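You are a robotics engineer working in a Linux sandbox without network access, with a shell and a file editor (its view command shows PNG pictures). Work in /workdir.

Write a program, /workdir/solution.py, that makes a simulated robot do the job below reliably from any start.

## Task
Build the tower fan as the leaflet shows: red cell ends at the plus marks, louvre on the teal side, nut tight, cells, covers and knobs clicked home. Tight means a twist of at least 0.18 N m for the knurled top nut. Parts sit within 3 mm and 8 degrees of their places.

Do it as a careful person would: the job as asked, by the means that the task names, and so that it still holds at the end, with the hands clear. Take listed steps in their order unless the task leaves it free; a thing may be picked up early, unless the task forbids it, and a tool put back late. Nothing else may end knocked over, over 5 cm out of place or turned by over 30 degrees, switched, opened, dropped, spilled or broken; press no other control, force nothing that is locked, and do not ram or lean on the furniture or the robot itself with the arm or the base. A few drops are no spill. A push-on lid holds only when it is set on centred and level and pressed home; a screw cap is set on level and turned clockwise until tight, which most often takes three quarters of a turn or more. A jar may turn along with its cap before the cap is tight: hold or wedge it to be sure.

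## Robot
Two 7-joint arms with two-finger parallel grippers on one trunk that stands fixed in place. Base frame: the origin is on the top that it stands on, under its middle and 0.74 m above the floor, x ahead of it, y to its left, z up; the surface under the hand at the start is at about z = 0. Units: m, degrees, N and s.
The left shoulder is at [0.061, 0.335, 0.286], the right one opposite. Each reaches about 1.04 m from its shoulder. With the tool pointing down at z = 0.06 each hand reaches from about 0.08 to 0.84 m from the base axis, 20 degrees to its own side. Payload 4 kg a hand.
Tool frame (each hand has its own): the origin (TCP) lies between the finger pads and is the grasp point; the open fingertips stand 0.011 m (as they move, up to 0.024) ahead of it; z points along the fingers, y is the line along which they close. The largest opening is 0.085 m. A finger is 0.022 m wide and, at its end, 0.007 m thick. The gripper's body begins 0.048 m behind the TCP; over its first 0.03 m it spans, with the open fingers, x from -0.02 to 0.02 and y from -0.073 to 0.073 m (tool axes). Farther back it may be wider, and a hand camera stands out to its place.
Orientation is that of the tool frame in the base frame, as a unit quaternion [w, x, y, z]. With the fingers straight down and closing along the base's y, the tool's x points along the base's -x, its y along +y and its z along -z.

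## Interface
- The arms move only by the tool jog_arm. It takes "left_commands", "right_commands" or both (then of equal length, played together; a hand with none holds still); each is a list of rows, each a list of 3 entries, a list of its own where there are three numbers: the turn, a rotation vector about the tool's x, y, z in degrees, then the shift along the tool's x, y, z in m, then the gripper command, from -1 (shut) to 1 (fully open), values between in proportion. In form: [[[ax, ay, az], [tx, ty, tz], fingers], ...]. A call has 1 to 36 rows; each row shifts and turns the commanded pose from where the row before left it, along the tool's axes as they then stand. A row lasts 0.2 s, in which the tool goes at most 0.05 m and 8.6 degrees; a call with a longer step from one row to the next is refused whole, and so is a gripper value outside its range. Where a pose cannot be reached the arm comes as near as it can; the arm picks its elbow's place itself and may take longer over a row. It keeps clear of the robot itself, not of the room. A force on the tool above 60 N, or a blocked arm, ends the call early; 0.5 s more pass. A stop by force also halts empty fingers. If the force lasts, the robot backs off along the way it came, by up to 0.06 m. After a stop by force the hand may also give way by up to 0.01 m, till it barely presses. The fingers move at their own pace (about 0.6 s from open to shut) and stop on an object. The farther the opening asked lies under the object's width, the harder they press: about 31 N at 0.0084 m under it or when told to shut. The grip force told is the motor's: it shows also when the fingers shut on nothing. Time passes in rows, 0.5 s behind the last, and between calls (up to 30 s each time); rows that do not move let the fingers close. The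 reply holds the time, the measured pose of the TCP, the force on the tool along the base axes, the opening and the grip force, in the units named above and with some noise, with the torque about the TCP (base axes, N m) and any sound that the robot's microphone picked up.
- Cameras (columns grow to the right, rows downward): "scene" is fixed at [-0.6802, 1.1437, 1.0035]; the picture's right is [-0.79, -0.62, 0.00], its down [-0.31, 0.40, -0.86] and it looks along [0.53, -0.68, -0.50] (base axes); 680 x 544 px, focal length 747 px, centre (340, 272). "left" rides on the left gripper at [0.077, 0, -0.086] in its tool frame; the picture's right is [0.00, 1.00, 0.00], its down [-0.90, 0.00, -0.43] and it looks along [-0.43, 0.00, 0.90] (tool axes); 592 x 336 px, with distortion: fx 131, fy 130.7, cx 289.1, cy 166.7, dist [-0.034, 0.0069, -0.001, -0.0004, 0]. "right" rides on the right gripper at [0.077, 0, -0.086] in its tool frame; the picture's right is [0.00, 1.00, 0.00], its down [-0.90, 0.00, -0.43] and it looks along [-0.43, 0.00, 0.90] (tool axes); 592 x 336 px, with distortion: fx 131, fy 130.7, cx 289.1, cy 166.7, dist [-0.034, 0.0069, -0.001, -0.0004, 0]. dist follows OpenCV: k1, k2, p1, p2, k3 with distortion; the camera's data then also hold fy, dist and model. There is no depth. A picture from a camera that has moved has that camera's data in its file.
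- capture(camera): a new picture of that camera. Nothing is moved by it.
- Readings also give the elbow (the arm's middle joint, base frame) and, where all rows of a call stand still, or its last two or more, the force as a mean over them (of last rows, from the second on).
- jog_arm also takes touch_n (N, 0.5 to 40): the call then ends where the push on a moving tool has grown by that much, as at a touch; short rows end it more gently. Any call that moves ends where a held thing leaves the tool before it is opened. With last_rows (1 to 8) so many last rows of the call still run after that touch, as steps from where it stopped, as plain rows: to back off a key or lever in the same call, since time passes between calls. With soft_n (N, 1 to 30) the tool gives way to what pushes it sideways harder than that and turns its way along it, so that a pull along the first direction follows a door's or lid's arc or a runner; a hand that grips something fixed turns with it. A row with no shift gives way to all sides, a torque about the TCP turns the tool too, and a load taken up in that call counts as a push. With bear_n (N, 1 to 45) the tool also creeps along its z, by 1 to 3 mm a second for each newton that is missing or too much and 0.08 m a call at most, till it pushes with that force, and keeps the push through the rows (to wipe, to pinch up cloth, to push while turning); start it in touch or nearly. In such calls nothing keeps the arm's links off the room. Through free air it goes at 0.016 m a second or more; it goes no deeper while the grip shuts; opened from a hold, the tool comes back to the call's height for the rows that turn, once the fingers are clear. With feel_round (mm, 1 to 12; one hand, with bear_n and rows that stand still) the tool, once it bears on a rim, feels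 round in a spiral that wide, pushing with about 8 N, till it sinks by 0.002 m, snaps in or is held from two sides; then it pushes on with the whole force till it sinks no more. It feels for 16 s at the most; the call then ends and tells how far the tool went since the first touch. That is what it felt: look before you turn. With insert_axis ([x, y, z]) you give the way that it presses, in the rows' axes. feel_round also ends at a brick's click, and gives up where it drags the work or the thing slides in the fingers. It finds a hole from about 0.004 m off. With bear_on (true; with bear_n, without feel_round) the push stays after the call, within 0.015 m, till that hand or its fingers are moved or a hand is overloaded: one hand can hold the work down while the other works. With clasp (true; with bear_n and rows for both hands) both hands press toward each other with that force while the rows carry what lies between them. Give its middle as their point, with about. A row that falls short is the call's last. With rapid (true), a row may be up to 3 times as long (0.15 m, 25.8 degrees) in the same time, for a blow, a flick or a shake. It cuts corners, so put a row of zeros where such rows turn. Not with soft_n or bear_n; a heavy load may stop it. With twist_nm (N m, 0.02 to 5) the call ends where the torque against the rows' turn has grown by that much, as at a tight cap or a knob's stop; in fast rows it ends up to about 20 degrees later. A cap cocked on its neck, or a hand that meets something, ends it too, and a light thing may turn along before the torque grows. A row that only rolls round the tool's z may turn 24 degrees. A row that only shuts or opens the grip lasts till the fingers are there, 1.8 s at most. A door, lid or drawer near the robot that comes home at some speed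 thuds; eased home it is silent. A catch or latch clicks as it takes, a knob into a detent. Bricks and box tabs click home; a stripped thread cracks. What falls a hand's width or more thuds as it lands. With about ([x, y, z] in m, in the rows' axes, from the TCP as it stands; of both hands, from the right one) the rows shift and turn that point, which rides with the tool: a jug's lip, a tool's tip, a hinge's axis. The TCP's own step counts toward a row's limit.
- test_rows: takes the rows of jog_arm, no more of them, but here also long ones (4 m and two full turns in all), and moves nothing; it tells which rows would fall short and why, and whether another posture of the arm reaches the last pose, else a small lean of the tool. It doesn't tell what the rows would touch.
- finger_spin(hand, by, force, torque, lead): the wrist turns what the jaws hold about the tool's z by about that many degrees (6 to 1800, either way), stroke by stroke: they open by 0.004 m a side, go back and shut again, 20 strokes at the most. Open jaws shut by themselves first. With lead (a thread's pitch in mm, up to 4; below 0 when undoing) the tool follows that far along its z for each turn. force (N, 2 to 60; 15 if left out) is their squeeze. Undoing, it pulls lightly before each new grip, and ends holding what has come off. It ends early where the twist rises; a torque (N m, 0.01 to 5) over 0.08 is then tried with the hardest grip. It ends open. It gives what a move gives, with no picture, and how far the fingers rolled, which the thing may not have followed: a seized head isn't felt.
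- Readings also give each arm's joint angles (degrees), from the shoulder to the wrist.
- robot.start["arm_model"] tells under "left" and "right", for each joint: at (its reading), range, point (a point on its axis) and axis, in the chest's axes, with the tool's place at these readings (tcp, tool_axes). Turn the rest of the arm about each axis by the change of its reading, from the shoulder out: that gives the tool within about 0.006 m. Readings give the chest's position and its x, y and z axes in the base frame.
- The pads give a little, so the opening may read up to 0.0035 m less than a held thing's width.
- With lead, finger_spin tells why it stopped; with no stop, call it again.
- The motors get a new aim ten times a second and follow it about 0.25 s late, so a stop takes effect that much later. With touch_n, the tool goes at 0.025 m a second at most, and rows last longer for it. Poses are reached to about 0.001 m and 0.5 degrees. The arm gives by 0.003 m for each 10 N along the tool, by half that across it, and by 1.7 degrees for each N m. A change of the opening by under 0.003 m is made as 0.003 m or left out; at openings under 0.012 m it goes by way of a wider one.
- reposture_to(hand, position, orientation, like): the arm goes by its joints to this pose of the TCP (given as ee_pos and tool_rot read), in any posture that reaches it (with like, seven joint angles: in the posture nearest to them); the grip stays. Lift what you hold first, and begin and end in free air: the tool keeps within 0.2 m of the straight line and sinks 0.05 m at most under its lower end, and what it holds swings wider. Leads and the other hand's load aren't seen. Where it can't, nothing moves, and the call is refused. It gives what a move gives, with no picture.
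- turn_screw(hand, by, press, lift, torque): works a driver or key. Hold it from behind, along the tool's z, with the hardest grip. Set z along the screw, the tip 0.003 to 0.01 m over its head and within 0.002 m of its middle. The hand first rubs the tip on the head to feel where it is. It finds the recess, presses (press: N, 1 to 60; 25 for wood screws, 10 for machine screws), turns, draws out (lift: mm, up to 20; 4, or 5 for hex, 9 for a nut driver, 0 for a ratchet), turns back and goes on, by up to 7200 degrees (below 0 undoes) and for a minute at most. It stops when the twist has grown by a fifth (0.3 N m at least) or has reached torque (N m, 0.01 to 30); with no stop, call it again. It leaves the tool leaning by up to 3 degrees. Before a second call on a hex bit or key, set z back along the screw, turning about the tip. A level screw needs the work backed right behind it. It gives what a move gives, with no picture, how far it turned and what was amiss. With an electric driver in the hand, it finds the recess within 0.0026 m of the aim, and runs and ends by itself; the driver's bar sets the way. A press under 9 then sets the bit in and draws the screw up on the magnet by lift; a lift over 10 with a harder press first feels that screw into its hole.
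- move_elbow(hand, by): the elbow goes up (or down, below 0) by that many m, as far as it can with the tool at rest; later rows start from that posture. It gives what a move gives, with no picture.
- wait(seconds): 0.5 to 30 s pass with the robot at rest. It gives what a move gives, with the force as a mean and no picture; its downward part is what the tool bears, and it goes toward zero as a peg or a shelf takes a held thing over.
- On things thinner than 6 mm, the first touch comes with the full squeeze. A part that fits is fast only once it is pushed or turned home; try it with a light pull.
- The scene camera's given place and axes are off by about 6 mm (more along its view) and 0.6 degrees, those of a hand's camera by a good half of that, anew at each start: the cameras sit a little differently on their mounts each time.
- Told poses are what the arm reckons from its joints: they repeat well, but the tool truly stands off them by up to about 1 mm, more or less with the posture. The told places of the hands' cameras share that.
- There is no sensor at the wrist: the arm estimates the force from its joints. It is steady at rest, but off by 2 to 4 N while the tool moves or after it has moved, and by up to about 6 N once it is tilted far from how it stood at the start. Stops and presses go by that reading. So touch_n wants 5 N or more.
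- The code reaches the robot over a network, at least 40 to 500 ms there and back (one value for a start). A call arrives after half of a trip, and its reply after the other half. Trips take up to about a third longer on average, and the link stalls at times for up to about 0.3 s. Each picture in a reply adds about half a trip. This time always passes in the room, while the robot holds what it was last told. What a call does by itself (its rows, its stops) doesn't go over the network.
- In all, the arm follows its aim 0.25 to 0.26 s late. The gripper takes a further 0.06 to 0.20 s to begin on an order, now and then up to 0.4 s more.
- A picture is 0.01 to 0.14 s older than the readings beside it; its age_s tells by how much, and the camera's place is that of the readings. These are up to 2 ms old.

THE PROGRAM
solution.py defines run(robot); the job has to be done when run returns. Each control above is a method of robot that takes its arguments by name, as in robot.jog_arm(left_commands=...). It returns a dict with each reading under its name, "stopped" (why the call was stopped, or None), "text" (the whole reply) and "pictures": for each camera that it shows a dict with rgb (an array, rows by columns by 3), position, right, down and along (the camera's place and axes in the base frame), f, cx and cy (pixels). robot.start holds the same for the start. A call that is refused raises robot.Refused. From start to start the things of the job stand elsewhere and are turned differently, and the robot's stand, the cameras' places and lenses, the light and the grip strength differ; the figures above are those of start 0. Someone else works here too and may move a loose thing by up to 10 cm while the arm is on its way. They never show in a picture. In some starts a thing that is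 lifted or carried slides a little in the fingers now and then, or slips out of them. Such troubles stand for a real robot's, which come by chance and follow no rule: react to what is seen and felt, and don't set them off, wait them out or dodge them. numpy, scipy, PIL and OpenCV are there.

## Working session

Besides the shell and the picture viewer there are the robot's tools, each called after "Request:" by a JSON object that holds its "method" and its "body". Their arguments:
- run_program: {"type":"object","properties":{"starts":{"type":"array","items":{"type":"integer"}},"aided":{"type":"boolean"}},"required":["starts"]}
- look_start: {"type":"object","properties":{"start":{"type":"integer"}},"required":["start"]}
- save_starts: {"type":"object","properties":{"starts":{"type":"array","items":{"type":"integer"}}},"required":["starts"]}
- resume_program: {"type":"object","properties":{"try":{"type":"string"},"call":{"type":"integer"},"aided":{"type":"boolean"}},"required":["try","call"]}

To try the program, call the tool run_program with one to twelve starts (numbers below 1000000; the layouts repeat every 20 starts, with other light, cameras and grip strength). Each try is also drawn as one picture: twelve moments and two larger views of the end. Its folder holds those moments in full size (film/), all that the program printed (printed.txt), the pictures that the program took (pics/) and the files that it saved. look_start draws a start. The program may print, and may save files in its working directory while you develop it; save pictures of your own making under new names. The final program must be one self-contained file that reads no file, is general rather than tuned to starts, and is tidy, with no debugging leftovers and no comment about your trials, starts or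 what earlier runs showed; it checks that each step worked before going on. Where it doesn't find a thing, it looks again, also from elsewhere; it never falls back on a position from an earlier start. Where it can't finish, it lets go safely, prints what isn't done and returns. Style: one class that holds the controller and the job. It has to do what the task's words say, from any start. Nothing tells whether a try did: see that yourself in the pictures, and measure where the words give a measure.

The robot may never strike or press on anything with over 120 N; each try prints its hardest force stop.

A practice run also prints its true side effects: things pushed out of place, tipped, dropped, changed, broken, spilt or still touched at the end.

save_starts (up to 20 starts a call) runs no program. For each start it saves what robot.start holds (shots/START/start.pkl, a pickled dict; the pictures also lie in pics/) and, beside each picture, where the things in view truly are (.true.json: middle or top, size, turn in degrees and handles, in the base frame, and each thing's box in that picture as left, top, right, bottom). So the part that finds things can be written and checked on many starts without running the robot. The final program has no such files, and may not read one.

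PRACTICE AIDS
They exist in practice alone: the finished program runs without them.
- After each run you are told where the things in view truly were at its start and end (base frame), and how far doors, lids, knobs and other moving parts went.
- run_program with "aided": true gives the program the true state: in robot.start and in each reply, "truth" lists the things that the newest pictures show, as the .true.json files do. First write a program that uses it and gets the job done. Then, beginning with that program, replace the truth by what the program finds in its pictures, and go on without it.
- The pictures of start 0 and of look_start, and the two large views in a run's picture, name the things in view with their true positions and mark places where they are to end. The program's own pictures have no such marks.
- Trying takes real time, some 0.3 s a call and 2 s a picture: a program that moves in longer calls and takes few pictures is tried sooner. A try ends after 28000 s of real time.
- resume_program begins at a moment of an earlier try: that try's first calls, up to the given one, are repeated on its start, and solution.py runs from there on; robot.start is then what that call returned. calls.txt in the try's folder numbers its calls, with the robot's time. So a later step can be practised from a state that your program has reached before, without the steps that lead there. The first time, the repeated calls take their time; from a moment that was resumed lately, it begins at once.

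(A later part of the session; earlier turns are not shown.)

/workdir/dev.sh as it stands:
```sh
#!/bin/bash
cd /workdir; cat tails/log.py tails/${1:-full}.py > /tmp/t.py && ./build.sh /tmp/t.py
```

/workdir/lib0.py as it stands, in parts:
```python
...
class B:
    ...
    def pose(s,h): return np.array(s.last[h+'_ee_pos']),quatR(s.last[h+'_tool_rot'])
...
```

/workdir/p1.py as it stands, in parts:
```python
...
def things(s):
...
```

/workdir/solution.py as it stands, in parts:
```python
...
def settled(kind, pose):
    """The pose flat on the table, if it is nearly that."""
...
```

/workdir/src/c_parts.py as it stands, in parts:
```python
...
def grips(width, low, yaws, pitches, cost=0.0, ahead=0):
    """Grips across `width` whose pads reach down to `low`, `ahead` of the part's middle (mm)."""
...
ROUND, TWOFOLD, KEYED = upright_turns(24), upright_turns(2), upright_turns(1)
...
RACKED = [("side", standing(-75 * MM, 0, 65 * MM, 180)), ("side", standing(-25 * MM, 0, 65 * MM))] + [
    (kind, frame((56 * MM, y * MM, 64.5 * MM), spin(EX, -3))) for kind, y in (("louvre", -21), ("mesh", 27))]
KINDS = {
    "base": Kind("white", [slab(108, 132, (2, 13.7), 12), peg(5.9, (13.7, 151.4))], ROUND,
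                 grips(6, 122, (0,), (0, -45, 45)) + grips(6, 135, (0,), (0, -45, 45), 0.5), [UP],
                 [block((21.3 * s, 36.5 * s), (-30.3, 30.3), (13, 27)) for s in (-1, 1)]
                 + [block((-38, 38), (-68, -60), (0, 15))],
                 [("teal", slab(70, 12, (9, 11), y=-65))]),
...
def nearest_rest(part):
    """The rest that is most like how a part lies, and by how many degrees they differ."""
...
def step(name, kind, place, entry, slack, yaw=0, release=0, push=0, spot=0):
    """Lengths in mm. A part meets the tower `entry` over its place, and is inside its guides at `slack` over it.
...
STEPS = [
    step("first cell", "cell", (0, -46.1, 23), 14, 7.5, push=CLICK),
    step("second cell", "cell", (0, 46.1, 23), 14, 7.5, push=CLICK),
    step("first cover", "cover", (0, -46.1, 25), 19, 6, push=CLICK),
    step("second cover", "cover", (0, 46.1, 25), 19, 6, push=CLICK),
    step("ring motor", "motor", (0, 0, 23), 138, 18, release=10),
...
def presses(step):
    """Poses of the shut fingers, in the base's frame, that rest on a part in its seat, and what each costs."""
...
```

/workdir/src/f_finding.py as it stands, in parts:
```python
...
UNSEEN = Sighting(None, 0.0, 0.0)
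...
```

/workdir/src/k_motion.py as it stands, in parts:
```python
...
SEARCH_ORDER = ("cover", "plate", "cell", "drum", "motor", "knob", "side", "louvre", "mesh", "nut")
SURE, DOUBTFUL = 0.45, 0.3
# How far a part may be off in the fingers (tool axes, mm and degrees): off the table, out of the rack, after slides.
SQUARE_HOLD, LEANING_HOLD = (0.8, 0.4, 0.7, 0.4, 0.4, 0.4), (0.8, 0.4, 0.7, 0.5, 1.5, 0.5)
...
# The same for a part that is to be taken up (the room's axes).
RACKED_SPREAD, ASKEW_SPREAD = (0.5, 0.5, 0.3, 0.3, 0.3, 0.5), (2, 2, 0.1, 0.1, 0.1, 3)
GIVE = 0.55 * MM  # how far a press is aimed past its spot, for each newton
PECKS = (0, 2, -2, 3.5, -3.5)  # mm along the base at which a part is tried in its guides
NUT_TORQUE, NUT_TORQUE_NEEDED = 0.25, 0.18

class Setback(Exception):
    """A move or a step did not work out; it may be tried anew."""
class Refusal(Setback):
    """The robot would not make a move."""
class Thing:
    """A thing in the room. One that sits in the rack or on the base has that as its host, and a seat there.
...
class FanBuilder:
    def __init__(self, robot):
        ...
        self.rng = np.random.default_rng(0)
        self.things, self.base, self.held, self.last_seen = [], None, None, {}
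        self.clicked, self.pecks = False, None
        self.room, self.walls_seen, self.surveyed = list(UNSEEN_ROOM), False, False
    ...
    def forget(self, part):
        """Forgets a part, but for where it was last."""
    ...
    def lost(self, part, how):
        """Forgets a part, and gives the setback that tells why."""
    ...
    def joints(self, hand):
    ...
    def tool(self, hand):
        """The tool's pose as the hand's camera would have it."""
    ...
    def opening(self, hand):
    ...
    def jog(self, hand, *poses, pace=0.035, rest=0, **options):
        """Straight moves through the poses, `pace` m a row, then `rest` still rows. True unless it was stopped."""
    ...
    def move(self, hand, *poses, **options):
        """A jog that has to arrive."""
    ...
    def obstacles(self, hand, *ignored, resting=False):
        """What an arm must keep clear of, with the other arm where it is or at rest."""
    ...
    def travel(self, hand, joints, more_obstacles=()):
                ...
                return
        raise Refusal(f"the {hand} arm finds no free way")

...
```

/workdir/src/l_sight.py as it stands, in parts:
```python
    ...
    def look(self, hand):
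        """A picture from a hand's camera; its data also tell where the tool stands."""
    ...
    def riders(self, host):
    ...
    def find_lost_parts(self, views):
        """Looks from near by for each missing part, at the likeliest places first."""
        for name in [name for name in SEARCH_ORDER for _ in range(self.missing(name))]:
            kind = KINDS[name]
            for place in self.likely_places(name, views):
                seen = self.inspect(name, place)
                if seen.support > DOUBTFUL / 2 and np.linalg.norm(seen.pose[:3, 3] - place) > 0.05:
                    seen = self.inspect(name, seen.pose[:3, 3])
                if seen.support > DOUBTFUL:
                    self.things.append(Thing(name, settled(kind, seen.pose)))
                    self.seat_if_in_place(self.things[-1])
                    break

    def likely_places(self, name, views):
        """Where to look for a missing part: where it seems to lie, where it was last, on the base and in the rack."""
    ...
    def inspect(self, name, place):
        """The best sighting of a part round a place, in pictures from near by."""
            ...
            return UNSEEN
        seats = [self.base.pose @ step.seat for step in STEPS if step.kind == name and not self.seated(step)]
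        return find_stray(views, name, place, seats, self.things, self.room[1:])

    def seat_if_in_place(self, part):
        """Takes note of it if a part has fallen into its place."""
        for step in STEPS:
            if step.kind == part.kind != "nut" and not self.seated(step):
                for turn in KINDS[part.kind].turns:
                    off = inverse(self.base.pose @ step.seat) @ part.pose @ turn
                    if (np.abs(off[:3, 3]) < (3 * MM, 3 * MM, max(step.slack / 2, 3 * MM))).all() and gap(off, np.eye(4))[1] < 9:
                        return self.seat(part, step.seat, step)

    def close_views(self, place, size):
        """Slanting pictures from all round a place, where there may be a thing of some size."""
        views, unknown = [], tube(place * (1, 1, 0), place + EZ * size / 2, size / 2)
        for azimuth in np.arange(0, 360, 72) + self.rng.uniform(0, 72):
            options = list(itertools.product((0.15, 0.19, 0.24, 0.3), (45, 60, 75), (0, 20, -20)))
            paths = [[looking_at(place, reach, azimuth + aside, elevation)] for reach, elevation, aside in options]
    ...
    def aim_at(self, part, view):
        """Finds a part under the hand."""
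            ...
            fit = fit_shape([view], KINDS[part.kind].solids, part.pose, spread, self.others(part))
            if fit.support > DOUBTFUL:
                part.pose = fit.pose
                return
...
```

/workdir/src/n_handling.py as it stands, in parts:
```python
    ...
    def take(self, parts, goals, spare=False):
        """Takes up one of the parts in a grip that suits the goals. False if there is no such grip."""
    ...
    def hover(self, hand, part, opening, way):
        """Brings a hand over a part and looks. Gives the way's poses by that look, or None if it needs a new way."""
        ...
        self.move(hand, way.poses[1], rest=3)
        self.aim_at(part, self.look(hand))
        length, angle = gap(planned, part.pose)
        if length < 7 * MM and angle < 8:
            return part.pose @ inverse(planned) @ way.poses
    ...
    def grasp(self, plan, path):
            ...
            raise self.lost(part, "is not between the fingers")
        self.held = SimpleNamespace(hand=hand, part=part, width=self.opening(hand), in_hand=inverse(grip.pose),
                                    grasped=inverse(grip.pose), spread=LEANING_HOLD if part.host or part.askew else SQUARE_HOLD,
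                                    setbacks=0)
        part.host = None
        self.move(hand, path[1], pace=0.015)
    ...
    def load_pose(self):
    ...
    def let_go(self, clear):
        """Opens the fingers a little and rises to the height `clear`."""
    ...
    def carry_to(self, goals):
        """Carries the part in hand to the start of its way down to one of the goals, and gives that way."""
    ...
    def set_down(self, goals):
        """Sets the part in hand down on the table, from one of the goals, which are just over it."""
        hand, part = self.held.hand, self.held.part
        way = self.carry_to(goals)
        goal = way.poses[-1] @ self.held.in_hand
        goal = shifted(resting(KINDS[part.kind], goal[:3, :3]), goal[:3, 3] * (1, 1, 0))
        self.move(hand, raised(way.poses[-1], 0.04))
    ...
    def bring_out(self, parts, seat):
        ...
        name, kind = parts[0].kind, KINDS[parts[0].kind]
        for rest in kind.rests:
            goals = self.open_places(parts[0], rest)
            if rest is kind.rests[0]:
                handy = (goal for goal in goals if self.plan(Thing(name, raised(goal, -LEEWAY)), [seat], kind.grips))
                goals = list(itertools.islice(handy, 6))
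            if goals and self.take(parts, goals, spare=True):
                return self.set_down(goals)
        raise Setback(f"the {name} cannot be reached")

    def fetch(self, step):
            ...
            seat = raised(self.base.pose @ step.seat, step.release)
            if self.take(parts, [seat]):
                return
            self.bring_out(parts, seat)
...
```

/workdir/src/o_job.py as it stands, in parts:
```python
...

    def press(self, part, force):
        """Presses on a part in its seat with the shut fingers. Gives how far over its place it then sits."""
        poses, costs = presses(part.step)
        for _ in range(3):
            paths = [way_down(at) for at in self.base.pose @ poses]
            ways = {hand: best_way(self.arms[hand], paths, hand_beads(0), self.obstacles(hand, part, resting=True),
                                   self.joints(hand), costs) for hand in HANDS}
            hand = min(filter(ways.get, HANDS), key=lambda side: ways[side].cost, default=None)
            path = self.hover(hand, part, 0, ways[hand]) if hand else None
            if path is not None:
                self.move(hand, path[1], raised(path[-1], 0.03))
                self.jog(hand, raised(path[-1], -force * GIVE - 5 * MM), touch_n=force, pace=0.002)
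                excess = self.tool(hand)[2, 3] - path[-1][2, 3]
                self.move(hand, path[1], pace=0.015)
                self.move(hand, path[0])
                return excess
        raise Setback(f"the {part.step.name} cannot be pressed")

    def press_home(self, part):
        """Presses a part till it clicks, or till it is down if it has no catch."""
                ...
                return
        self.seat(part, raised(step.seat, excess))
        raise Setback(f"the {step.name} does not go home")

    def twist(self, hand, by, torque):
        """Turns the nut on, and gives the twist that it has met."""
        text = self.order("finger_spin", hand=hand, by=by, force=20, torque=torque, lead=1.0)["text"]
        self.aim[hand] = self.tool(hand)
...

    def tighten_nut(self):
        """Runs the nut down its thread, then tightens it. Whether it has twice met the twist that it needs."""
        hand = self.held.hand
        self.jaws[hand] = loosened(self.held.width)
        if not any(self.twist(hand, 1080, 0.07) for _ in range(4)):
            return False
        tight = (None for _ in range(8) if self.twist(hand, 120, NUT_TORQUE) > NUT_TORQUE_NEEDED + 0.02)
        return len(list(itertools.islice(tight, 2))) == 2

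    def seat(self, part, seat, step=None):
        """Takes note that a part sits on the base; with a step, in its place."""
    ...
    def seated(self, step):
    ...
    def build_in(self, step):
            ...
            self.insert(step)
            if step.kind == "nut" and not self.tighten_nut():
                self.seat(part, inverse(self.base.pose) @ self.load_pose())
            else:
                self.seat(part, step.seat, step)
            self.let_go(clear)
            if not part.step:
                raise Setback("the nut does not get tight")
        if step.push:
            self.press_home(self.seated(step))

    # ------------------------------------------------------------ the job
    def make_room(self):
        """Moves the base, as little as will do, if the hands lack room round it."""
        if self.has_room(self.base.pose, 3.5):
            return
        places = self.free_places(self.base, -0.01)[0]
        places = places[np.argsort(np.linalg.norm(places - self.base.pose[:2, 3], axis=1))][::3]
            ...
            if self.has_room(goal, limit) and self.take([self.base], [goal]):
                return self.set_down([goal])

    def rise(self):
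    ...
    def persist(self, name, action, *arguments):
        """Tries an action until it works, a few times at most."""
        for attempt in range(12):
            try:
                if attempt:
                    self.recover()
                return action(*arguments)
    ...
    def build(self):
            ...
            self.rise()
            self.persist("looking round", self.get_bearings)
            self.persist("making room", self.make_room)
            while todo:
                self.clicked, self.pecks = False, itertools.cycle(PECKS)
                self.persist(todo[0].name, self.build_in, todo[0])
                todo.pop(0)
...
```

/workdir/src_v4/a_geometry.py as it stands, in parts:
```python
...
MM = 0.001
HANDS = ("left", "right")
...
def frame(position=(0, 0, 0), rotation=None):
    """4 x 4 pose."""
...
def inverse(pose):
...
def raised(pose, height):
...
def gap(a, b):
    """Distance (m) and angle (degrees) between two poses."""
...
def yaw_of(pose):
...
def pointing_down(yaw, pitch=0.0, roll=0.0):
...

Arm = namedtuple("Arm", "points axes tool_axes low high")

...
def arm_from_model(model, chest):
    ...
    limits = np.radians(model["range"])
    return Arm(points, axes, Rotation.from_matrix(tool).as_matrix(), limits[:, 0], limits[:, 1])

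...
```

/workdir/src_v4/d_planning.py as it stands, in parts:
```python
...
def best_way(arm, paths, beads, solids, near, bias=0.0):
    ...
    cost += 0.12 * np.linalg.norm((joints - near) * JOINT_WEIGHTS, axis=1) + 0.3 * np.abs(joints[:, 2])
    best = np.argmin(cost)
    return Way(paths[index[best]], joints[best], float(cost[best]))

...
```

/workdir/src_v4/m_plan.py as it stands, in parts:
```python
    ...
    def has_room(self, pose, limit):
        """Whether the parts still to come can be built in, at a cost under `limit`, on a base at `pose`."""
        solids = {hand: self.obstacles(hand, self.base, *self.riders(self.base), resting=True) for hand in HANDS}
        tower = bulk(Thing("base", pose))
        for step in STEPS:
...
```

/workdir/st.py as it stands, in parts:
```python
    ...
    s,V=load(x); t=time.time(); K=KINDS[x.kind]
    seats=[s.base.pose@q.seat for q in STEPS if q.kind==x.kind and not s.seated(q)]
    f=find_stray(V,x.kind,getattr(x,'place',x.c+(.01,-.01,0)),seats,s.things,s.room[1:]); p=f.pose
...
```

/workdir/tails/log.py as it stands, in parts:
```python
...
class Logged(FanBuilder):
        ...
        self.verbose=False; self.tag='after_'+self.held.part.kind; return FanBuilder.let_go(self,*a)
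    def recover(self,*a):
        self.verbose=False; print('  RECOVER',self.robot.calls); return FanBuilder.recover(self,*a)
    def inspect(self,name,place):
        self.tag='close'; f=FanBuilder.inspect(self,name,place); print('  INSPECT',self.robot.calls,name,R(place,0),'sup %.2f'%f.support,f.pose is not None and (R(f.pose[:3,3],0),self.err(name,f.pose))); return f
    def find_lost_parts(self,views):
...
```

```bash
cd /workdir && cp -r src src_v5 && python - <<'E'
from sub import sub
sub('src/a_geometry.py',('"points axes tool_axes low high")','"points axes tool_axes low high shunned")'),
 ('limits[:, 0], limits[:, 1])','limits[:, 0], limits[:, 1], [])'))
sub('src/d_planning.py',('''    best = np.argmin(cost)
''','''    cost += 4 * sum(np.abs(joints - posture).max(1) < 0.7 for posture in arm.shunned)
    best = np.argmin(cost)
'''))
sub('src/k_motion.py',('''        raise Refusal(f"the {hand} arm finds no free way")''','''        arm.shunned.append(joints)
        raise Refusal(f"the {hand} arm finds no free way")'''),
 ('(0.5, 0.5, 0.3, 0.3, 0.3, 0.5), (2, 2, 0.1, 0.1, 0.1, 3)','(0.5, 0.5, 0.3, 0.3, 0.3, 0.5), (1, 1, 0.1, 0.1, 0.1, 1)'),
 ('SURE, DOUBTFUL = 0.45, 0.3','PLAIN, SURE, DOUBTFUL = 0.6, 0.45, 0.3  # scores of sightings'),
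 ('self.things, self.base, self.held, self.last_seen = [], None, None, {}','self.things, self.base, self.held, self.last_seen = [], None, None, {}\n        self.roomy = None'))
sub('src/l_sight.py',('''            kind = KINDS[name]
            for place in self.likely_places(name, views):
                seen = self.inspect(name, place)
                if seen.support > DOUBTFUL / 2 and np.linalg.norm(seen.pose[:3, 3] - place) > 0.05:
                    seen = self.inspect(name, seen.pose[:3, 3])
                if seen.support > DOUBTFUL:
                    self.things.append(Thing(name, settled(kind, seen.pose)))
                    self.seat_if_in_place(self.things[-1])
                    break
''','''            best = UNSEEN
            for place in self.likely_places(name, views):
                seen = self.inspect(name, place)
                if seen.score > DOUBTFUL and np.linalg.norm((seen.pose[:3, 3] - place)[:2]) > 0.05:
                    seen = self.inspect(name, seen.pose[:3, 3])
                best = max(best, seen, key=score_of)
                if best.score > PLAIN:
                    break
            if best.score > DOUBTFUL:
                self.things.append(Thing(name, best.pose))
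                self.seat_if_in_place(self.things[-1])
'''),
('''            if step.kind == part.kind != "nut" and not self.seated(step):''','''            if step.kind == part.kind and not self.seated(step):'''),
('''                    if (np.abs(off[:3, 3]) < (3 * MM, 3 * MM, max(step.slack / 2, 3 * MM))).all() and gap(off, np.eye(4))[1] < 9:
''','''                    limits = (3 * MM, 3 * MM, max(0.7 * step.slack, 3 * MM))
                    if (np.abs(off[:3, 3]) < limits).all() and gap(off, np.eye(4))[1] < 9:
'''),
('''        seats = [self.base.pose @ step.seat for step in STEPS if step.kind == name and not self.seated(step)]
''','''        seats = [raised(self.base.pose @ step.seat, height) for step in STEPS
                 if step.kind == name and not self.seated(step) for height in (0, step.slack / 2)]
'''),
('''            if fit.support > DOUBTFUL:
                part.pose = fit.pose''','''            if fit.support > (0.2 if part.askew else DOUBTFUL):
                part.pose = fit.pose'''))
sub('src/m_plan.py',('''        solids = {hand: self.obstacles(hand, self.base, *self.riders(self.base), resting=True) for hand in HANDS}
''','''        passing = [thing for thing in self.things if self.base in (thing, thing.host) or thing.askew]
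        solids = {hand: self.obstacles(hand, *passing, resting=True) for hand in HANDS}
'''))
sub('src/n_handling.py',('''        self.held = SimpleNamespace(hand=hand, part=part, width=self.opening(hand), in_hand=inverse(grip.pose),
                                    grasped=inverse(grip.pose), spread=LEANING_HOLD if part.host or part.askew else SQUARE_HOLD,
                                    setbacks=0)
''','''        self.held = SimpleNamespace(
            hand=hand, part=part, width=self.opening(hand), in_hand=inverse(grip.pose), grasped=inverse(grip.pose),
            spread=LEANING_HOLD if part.host or part.askew else SQUARE_HOLD, was_askew=part.askew, setbacks=0)
'''),
('''        hand, part = self.held.hand, self.held.part
        way = self.carry_to(goals)
        goal = way.poses[-1] @ self.held.in_hand
''','''        hold, hand, part = self.held, self.held.hand, self.held.part
        way = self.carry_to(goals)
        goal = way.poses[-1] @ hold.in_hand
'''),
('''        self.aim_at(part, self.look(hand))

    def put_aside''','''        if hold.was_askew or hold.setbacks:
            self.forget(part)
        else:
            self.aim_at(part, self.look(hand))

    def put_aside'''),
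('''        for rest in kind.rests:
            goals = self.open_places(parts[0], rest)
            if rest is kind.rests[0]:
''','''        for turn, rest in enumerate(kind.rests + kind.rests[:1]):
            goals = self.open_places(parts[0], rest)
            if not turn:
'''),
('''                return self.set_down(goals)
        raise Setback(f"the {name} cannot be reached")''','''                self.set_down(goals)
                return self.find_lost_parts([])
        raise Setback(f"the {name} cannot be reached")'''),
('''            if self.take(parts, [seat]):
''','''            steady = [part for part in parts if part.kind in dict(RACKED) or nearest_rest(part)[1] < 5]
            if self.take(steady, [seat]):
'''))
sub('src/o_job.py',('''    def press(self, part, force):
        """Presses on a part in its seat with the shut fingers. Gives how far over its place it then sits."""
        poses, costs = presses(part.step)
        for _ in range(3):
            paths = [way_down(at) for at in self.base.pose @ poses]
            ways = {hand: best_way(self.arms[hand], paths, hand_beads(0), self.obstacles(hand, part, resting=True),
                                   self.joints(hand), costs) for hand in HANDS}
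            hand = min(filter(ways.get, HANDS), key=lambda side: ways[side].cost, default=None)
            path = self.hover(hand, part, 0, ways[hand]) if hand else None
            if path is not None:
                self.move(hand, path[1], raised(path[-1], 0.03))
                self.jog(hand, raised(path[-1], -force * GIVE - 5 * MM), touch_n=force, pace=0.002)
                excess = self.tool(hand)[2, 3] - path[-1][2, 3]
                self.move(hand, path[1], pace=0.015)
                self.move(hand, path[0])
                return excess
        raise Setback(f"the {part.step.name} cannot be pressed")
''','''    def approach(self, part, poses, costs, opening):
        """Brings a hand over one of some poses (in the base's frame) at a part in its seat. The hand and its way."""
        for _ in range(3):
            paths = [way_down(at) for at in self.base.pose @ poses]
            ways = {hand: best_way(self.arms[hand], paths, hand_beads(opening), self.obstacles(hand, part, resting=True),
                                   self.joints(hand), costs) for hand in HANDS}
            hand = min(filter(ways.get, HANDS), key=lambda side: ways[side].cost, default=None)
            path = self.hover(hand, part, opening, ways[hand]) if hand else None
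            if path is not None:
                self.move(hand, path[1])
                return hand, path
        raise Setback(f"the {part.step.name} cannot be reached")

    def press(self, part, force):
        """Presses on a part in its seat with the shut fingers. Gives how far over its place it then sits."""
        hand, path = self.approach(part, *presses(part.step), 0)
        self.move(hand, raised(path[-1], 0.03))
        self.jog(hand, raised(path[-1], -force * GIVE - 5 * MM), touch_n=force, pace=0.002)
        excess = self.tool(hand)[2, 3] - path[-1][2, 3]
        self.move(hand, path[1], pace=0.015)
        self.move(hand, path[0])
        return excess
'''),
('''        self.seat(part, raised(step.seat, excess))
        raise Setback(f"the {step.name} does not go home")
''','''        self.jammed = not self.jammed
        if self.jammed:
            raise self.lost(part, "does not go home")
        self.seat(part, raised(step.seat, excess))
        raise Setback(f"the {step.name} has to come out again")
'''),
('''    def tighten_nut(self):
        """Runs the nut down its thread, then tightens it. Whether it has twice met the twist that it needs."""
        hand = self.held.hand
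        self.jaws[hand] = loosened(self.held.width)
        if not any(self.twist(hand, 1080, 0.07) for _ in range(4)):
            return False
        tight = (None for _ in range(8) if self.twist(hand, 120, NUT_TORQUE) > NUT_TORQUE_NEEDED + 0.02)
        return len(list(itertools.islice(tight, 2))) == 2
''','''    def tighten(self, nut):
        """Runs the nut down its thread, then tightens it till it has twice met the twist that it needs."""
        grip = KINDS["nut"].grips[0]
        poses = np.array([raised(nut.seat, 2.5 * MM) @ turn @ grip.pose for turn in ROUND])
        hand, path = self.approach(nut, poses, 0, loosened(grip.width))
        if not self.jog(hand, path[-1], touch_n=12, rest=1):
            raise self.lost(nut, "does not sit on its thread")
        twists = []
        while len(twists) < 20 and sum(twist > NUT_TORQUE_NEEDED for twist in twists) < 2:
            self.move(hand, frame(path[-1][:3, 3], pointing_down(yaw_of(self.aim[hand]))))
            twists.append(self.twist(hand, 120, NUT_TORQUE) if any(twists) else self.twist(hand, 360, NUT_TORQUE_LIGHT))
        self.move(hand, raised(self.aim[hand], HOVER), pace=0.015)
        if len(twists) == 20:
            raise self.lost(nut, "does not get tight")
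'''),
('''            if step.kind == "nut" and not self.tighten_nut():
                self.seat(part, inverse(self.base.pose) @ self.load_pose())
            else:
                self.seat(part, step.seat, step)
            self.let_go(clear)
            if not part.step:
                raise Setback("the nut does not get tight")
        if step.push:
            self.press_home(self.seated(step))
''','''            self.seat(part, step.seat, step)
            self.let_go(clear)
        if step.kind == "nut":
            self.tighten(self.seated(step))
        elif step.push:
            self.press_home(self.seated(step))
'''),
('''        if self.has_room(self.base.pose, 3.5):
            return
''','''        if self.roomy is not None and gap(self.roomy, self.base.pose)[0] < 0.02:
            return
        self.roomy = self.base.pose
        if self.has_room(self.base.pose, 3.5):
            return
'''),
('''                return self.set_down([goal])
''','''                self.roomy = goal
                return self.set_down([goal])
'''),
('''        """Tries an action until it works, a few times at most."""
''','''        """Tries an action until it works, a few times at most."""
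        self.clicked, self.jammed, self.pecks = False, False, itertools.cycle(PECKS)
        for arm in self.arms.values():
            arm.shunned.clear()
'''),
('''                self.clicked, self.pecks = False, itertools.cycle(PECKS)
                self.persist''','''                self.persist'''))
sub('src/k_motion.py',('self.clicked, self.pecks = False, None','self.clicked, self.jammed, self.pecks = False, False, None'),
 ('NUT_TORQUE, NUT_TORQUE_NEEDED = 0.25, 0.18','NUT_TORQUE_LIGHT, NUT_TORQUE_NEEDED, NUT_TORQUE = 0.07, 0.2, 0.25'))
E
grep -n "finger_spin" runs/016_start*/log.txt | sed 's/runs.016_//; s/log.txt:[0-9]*: *#//' | cut -c1-330 | head -8; grep -A22 "== nut" runs/018_start101/log.txt | grep "finger_spin\|home\|touch_n" | cut -c1-250 | head
```

```text
start61/ 442 finger_spin {'hand': 'left', 'by': 1080, 'force': 20, 'torque': 0.07, 'lead': 1.0} [75.8, -167.5, 177.2] z 154.0 F [0.1, -2.2, 0.5] Tz 0.02 w 0.0379 | fingers rolled: 710.0 strokes: 8
start61/ 443 finger_spin {'hand': 'left', 'by': 1080, 'force': 20, 'torque': 0.07, 'lead': 1.0} [75.3, -168.5, 175.8] z 152.6 F [-0.2, -0.5, 0.1] Tz 0.13 w 0.0379 | fingers rolled: 540.0 strokes: 7
start61/ 444 finger_spin {'hand': 'left', 'by': 1080, 'force': 20, 'torque': 0.07, 'lead': 1.0} [75.4, -169.0, 174.2] z 151.0 F [-0.1, -1.0, 0.9] Tz -0.02 w 0.0376 | fingers rolled: 540.0 strokes: 7
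start61/ 445 finger_spin {'hand': 'left', 'by': 1080, 'force': 20, 'torque': 0.07, 'lead': 1.0} [75.9, -168.4, 171.8] z 148.6 F [-0.5, 0.9, 0.4] Tz -0.03 w 0.0379 | fingers rolled: 328.0 strokes: 6 stopped: the twist at the wrist rose to the torque asked for
start61/ 446 finger_spin {'hand': 'left', 'by': 120, 'force': 20, 'torque': 0.25, 'lead': 1.0} [76.1, -168.7, 171.7] z 148.5 F [-0.3, -0.2, 1.0] Tz -0.07 w 0.0376 | fingers rolled: 37.0 strokes: 2 stopped: the twist at the wrist rose to the torque asked for
start61/ 447 finger_spin {'hand': 'left', 'by': 120, 'force': 20, 'torque': 0.25, 'lead': 1.0} [76.1, -168.9, 171.7] z 148.5 F [-0.3, -0.5, 1.9] Tz -0.01 w 0.0376 | fingers rolled: 2.0 strokes: 2 stopped: the twist at the wrist rose to the torque asked for
start62/ 485 finger_spin {'hand': 'left', 'by': 1080, 'force': 20, 'torque': 0.07, 'lead': 1.0} [280.5, -200.5, 177.1] z 154.1 F [-0.5, 0.8, 0.8] Tz -0.22 w 0.038 | fingers rolled: 940.0 strokes: 6
start62/ 486 finger_spin {'hand': 'left', 'by': 1080, 'force': 20, 'torque': 0.07, 'lead': 1.0} [280.1, -199.2, 174.7] z 151.7 F [-0.2, 0.8, 1.8] Tz 0.06 w 0.038 | fingers rolled: 900.0 strokes: 6
  home 149.3
  # 668 jog_arm {'touch_n': 8} [73.0, -168.6, 180.5] z 156.6 F [-1.3, -3.0, 3.9] Tz -0.13 w 0.0253 | 
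  # 670 finger_spin {'hand': 'left', 'by': 1080, 'force': 20, 'torque': 0.07, 'lead': 1.0} [74.1, -168.9, 181.9] z 157.9 F [0.5, -3.0, 1.5] Tz -0.05 w 0.0375 | fingers rolled: 650.0 strokes: 7
  # 671 finger_spin {'hand': 'left', 'by': 1080, 'force': 20, 'torque': 0.07, 'lead': 1.0} [74.4, -169.1, 182.8] z 158.8 F [1.6, -2.0, 1.4] Tz -0.12 w 0.0375 | fingers rolled: 540.0 strokes: 7
  # 672 finger_spin {'hand': 'left', 'by': 1080, 'force': 20, 'torque': 0.07, 'lead': 1.0} [73.7, -168.3, 185.7] z 161.7 F [1.0, -1.6, 1.1] Tz -0.2 w 0.0 | fingers rolled: 180.0 strokes: 3 stopped: the grip shut on nothing
  # 673 finger_spin {'hand': 'left', 'by': 1080, 'force': 20, 'torque': 0.07, 'lead': 1.0} [73.7, -168.4, 185.7] z 161.7 F [0.9, -1.8, 0.9] Tz -0.21 w 0.0 | fingers rolled: 0.0 strokes: 0 stopped: the jaws are shut, and hold nothing
```

```bash
cd /workdir && python - <<'E'
from sub import sub
sub('src/o_job.py',('''        if not self.jog(hand, path[-1], touch_n=12, rest=1):
            raise self.lost(nut, "does not sit on its thread")
        twists = []
        while len(twists) < 20 and sum(twist > NUT_TORQUE_NEEDED for twist in twists) < 2:
            self.move(hand, frame(path[-1][:3, 3], pointing_down(yaw_of(self.aim[hand]))))
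            twists.append(self.twist(hand, 120, NUT_TORQUE) if any(twists) else self.twist(hand, 360, NUT_TORQUE_LIGHT))
        self.move(hand, raised(self.aim[hand], HOVER), pace=0.015)
        if len(twists) == 20:
            raise self.lost(nut, "does not get tight")
''','''        twists = []
        for _ in range(20):
            spot = frame(path[-1][:3, 3], pointing_down(yaw_of(self.aim[hand])))
            if not self.jog(hand, spot, touch_n=15, rest=1):
                raise self.lost(nut, "does not sit on its thread")
            twists.append(self.twist(hand, 120, NUT_TORQUE) if any(twists) else self.twist(hand, 360, NUT_TORQUE_LIGHT))
            if self.opening(hand) < grip.width / 2:
                raise self.lost(nut, "is not on the rod")
            if sum(twist > NUT_TORQUE_NEEDED for twist in twists) == 2:
                return self.move(hand, raised(self.aim[hand], HOVER), pace=0.015)
        raise Setback("the nut does not get tight")
'''),
('''        self.move(hand, raised(path[-1], 0.03))
''','''        self.move(hand, raised(path[-1], max(part.step.slack, 0.03)))
'''),
('''        text = self.order("finger_spin"''','''        self.jaws[hand] = loosened(KINDS["nut"].grips[0].width)
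        text = self.order("finger_spin"'''),
('''            self.seat(part, step.seat, step)
            self.let_go(clear)
''','''            if step.kind == "nut":
                self.twist(self.held.hand, 360, NUT_TORQUE_LIGHT)
            self.seat(part, step.seat, step)
            self.let_go(clear)
'''))
sub('src/l_sight.py',('''                    limits = (3 * MM, 3 * MM, max(0.7 * step.slack, 3 * MM))
                    if (np.abs(off[:3, 3]) < limits).all() and gap(off, np.eye(4))[1] < 9:
''','''                    if (np.abs(off[:3, 3]) < (3 * MM, 3 * MM, step.slack)).all() and gap(off, np.eye(4))[1] < 9:
'''),('(0, step.slack / 2)','(0, 0.7 * step.slack)'))
sub('st.py',("seats=[s.base.pose@q.seat for q in STEPS if q.kind==x.kind and not s.seated(q)]","seats=[raised(s.base.pose@q.seat,h) for q in STEPS if q.kind==x.kind and not s.seated(q) for h in (0,.7*q.slack)]"))
sub('tails/log.py',("'sup %.2f'%f.support","'sup %.2f'%f.score"),("    def recover(self,*a):","""    def tighten(self,nut):
        self.verbose=True; self.tag='tight'; FanBuilder.tighten(self,nut); self.verbose=False
    def recover(self,*a):"""))
E
cat dev.sh build.sh dd.py off.py | head -70
```

```text
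#!/bin/bash
cd /workdir; cat tails/log.py tails/${1:-full}.py > /tmp/t.py && ./build.sh /tmp/t.py
#!/bin/bash
cd /workdir; cat src/[a-y]_*.py ${1:-src/z_run.py} > solution.py; python -m py_compile solution.py
exec(open('/workdir/off.py').read())
import re
def drops(pat='017'):
    out=[]
    for run in sorted(glob.glob(f'runs/{pat}*')):
        for l in open(run+'/log.txt'):
            m=re.match(r'DROP (.*?) (\d+) (tower|table) .*\(\[(.*?)\], (.*?), (.*?)\)',l)
            if m:
                n=[s.name for s in STEPS].index(m[1]); fs=sorted(glob.glob(f'{run}/cap*drop{n}_*'))
                if fs: out.append(SimpleNamespace(run=run,kind=STEPS[n].kind,files=fs,where=m[3],c=np.array(eval(m[4]))*MM,yaw=float(m[5]),tilt=float(m[6])))
    return out
D=drops()
def load(x):
    L=[robot_from(f) for f in x.files]; T=[t for _,_,d in L for t in truths(d) if t.kind==x.kind]
    t=min(T[::-1],key=lambda t:round(np.linalg.norm(t.pose[:3,3]-x.c),2),default=None)
    if t: x.c,x.yaw,x.tilt=t.pose[:3,3],t.t['yaw'],t.t['tilt']
    return L[0][0],[v for _,v,_ in L]
if __name__=='__main__' and len(sys.argv)>1 and sys.argv[0].endswith('dd.py'):
    ims=[]
    for i,x in enumerate(D):
        if x.kind in sys.argv[1].split(','):
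            s,V=load(x); size=int(sys.argv[2]); 
            for v in V[:int(sys.argv[3])]:
                im=cv2.resize(draw(v,[],x.c,size,6),(150,150),interpolation=cv2.INTER_AREA); cv2.putText(im,f'{i} t{x.tilt}',(2,12),0,.45,(255,255,0)); ims.append(im)
    tile(ims,9 if sys.argv[3]=='3' else 10,'v/a.png')
import sys,time,pickle,glob,os
for f in sorted(glob.glob('/workdir/src/[a-j]_*.py')): exec(compile(open(f).read(),f,'exec'))
from PIL import Image
from dev import tile
NAMES={'tower base':'base','ring motor':'motor','top plate':'plate','impeller drum':'drum','grooved side':'side','slatted louvre':'louvre','intake mesh':'mesh','knurled top nut':'nut','tower cell':'cell','cell cover':'cover','fluted knob':'knob','slotted block':'rack'}
def R(a,n=1,k=1000): return (np.asarray(a)*k).round(n).tolist()
def loadv(f,mounts=None):
    d=pickle.load(open(f,'rb')); h=d['hand']; rd=d['read']; S=list(MAST)
    for o in HANDS: S+=arm_solids(Arm(*d['arms'][o]),np.radians(rd[o+'_joint angles']))[:3 if o==h else None]
    m=mounts[h] if mounts else d['mount']
    return make_view(h,d,m,rd[h+'_gripper_width'],S),d
def truths(d):
    t=d['truth']; t=t['things'] if isinstance(t,dict) else t
    return [SimpleNamespace(kind=NAMES[u['name']],t=u,pose=standing(*u['centre'][:2],u['centre'][2]-(0.076 if 'base' in u['name'] else 0),u['yaw'])) for u in t if u['name'] in NAMES]
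def draw(view,sets,centre=None,size=50,zoom=4,others=()):
    c=project(view,centre if centre is not None else sets[0][0].pose[:3,3]); x0,y0=int(c[0]-size),int(c[1]-size)
    M=np.array([[zoom,0,(-x0+.5)*zoom-.5],[0,zoom,(-y0+.5)*zoom-.5]],float)
    im=cv2.warpAffine(view.image,M,(2*size*zoom,)*2,flags=cv2.INTER_CUBIC).clip(0,255).astype(np.uint8)
    for S,col in zip(sets,[(255,0,255),(255,255,0),(0,255,255)]*9):
        p,_,rim=visible_outline(view,S,list(others))
        for q,r in zip(project(view,p)@M[:,:2].T+M[:,2],rim): cv2.circle(im,(int(q[0]*16),int(q[1]*16)),12 if r else 6,col,-1,cv2.LINE_AA,4)
    return im
def cal(run,tags=('spin',)):
    V=[loadv(f,{h:np.zeros(6) for h in HANDS}) for f in sorted(glob.glob(run+'/cap*.pkl')) if any(t in f for t in tags)]
    out={}
    for h in HANDS:
        vs=[v for v,d in V if v.hand==h]; b=[t for v,d in V if v.hand==h for t in truths(d) if t.kind=='base'][-1]
        B=KINDS['base'].solids
        m,p,s=fit_mount(vs,B,b.pose,posed(b.pose,KINDS['base'].extras)); out[h]=(m,p,s,b.pose)
    return out

def mounts(run):
    f=run+'/mounts.pk'
    if not os.path.exists(f): o=cal(run,('spin','survey') if '010' in run or '009' in run else ('survey','take_base')); pickle.dump({h:o[h][0] for h in HANDS},open(f,'wb'))
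    return pickle.load(open(f,'rb'))
def alltruth(V):
    out=[]
    for v,d in V:
        for t in truths(d):
            if not any(u.kind==t.kind and gap(u.pose,t.pose)[0]<0.004 for u in out): out.append(t)
    return out
```

```bash
cd /workdir && sed -i "s/Arm(\*d\['arms'\]\[o\])/Arm(*d['arms'][o][:5],[])/g" off.py && grep -n "Arm(" *.py tails/*.py | cut -c1-150; sed -n '/def robot_from/,$p' off.py | head -20; cat tails/full.py; ./dev.sh full
```

```text
off.py:9:    for o in HANDS: S+=arm_solids(Arm(*d['arms'][o][:5],[]),np.radians(rd[o+'_joint angles']))[:3 if o==h else None]
off.py:47:    d=pickle.load(open(f,'rb')); s=FanBuilder.__new__(FanBuilder); s.state=d.get('read'); s.arms={h:Arm(*a) for h,a in d['arms'].items()}
solution.py:114:    return Arm(points, axes, Rotation.from_matrix(tool).as_matrix(), limits[:, 0], limits[:, 1])
def robot_from(f):
    """FanBuilder with the state stored in a capture."""
    src=''.join(open(g).read() for g in sorted(glob.glob('/workdir/src/[k-y]_*.py')))
    if 'FanBuilder' not in globals(): exec(compile(src,'cls','exec'),globals())
    d=pickle.load(open(f,'rb')); s=FanBuilder.__new__(FanBuilder); s.state=d.get('read'); s.arms={h:Arm(*a) for h,a in d['arms'].items()}
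    s.things=[Thing(k,p,h,e) for k,p,h,e in d['things']]
    for t in s.things: t.host=None if t.host is None else s.things[t.host]
    for t,n in zip(s.things,d.get('steps',[])): t.step=next((x for x in STEPS if x.name==n),None)
    s.base=next((t for t in s.things if t.kind=='base'),None); s.room=[Solid(*r) for r in d['room']]; s.walls_seen=d['walls_seen']
    s.held=d['held'] and SimpleNamespace(**dict(d['held'],part=s.things[d['held']['part']]))
    for k in ('bias','aim','jaws','mounts','last_seen'): setattr(s,k,dict(d.get(k,{})))
    s.rng=np.random.default_rng(0); s.rests={h:s.rest_posture(h) for h in HANDS}
    if 'hand' not in d: return s,None,d
    s.robot=SimpleNamespace(capture=lambda camera:dict(pictures={camera:d}))
    return s,s.look(d['hand']),d
def run(robot):
    s=Logged(Spy(robot))
    try: s.build(); print('END',s.robot.calls,s.state['clock'])
    except Exception: print(traceback.format_exc()); raise
```

```bash
cd /workdir && sed -i "s/s.arms={h:Arm(\*a) for h,a in d\['arms'\].items()}/s.arms={h:Arm(*a[:5],[]) for h,a in d['arms'].items()}/" off.py && export OMP_NUM_THREADS=1 OPENBLAS_NUM_THREADS=1 && (timeout 500 python st.py 73,86,87,122,127 2 2>&1 | tail -8); df -h /workdir | tail -1
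```

```text
BAD nut 73 z152 s0.33 sup0.38 e 10 -27 -86 t90/0 13s 101
BAD nut 86 z152 s0.51 sup0.41 e 10 -33 -30 t94/90 16s 102
BAD nut 87 z152 s0.43 sup0.30 e 6 -29 -104 t90/60 17s 102
BAD nut 122 z13 s0.70 sup0.29 e -51 11 -1 t90/90 17s 108
BAD nut 127 z13 s0.80 sup0.32 e -9 1 -2 t61/90 13s 108
/dev/vda        252G   11G   71G  13% /
```

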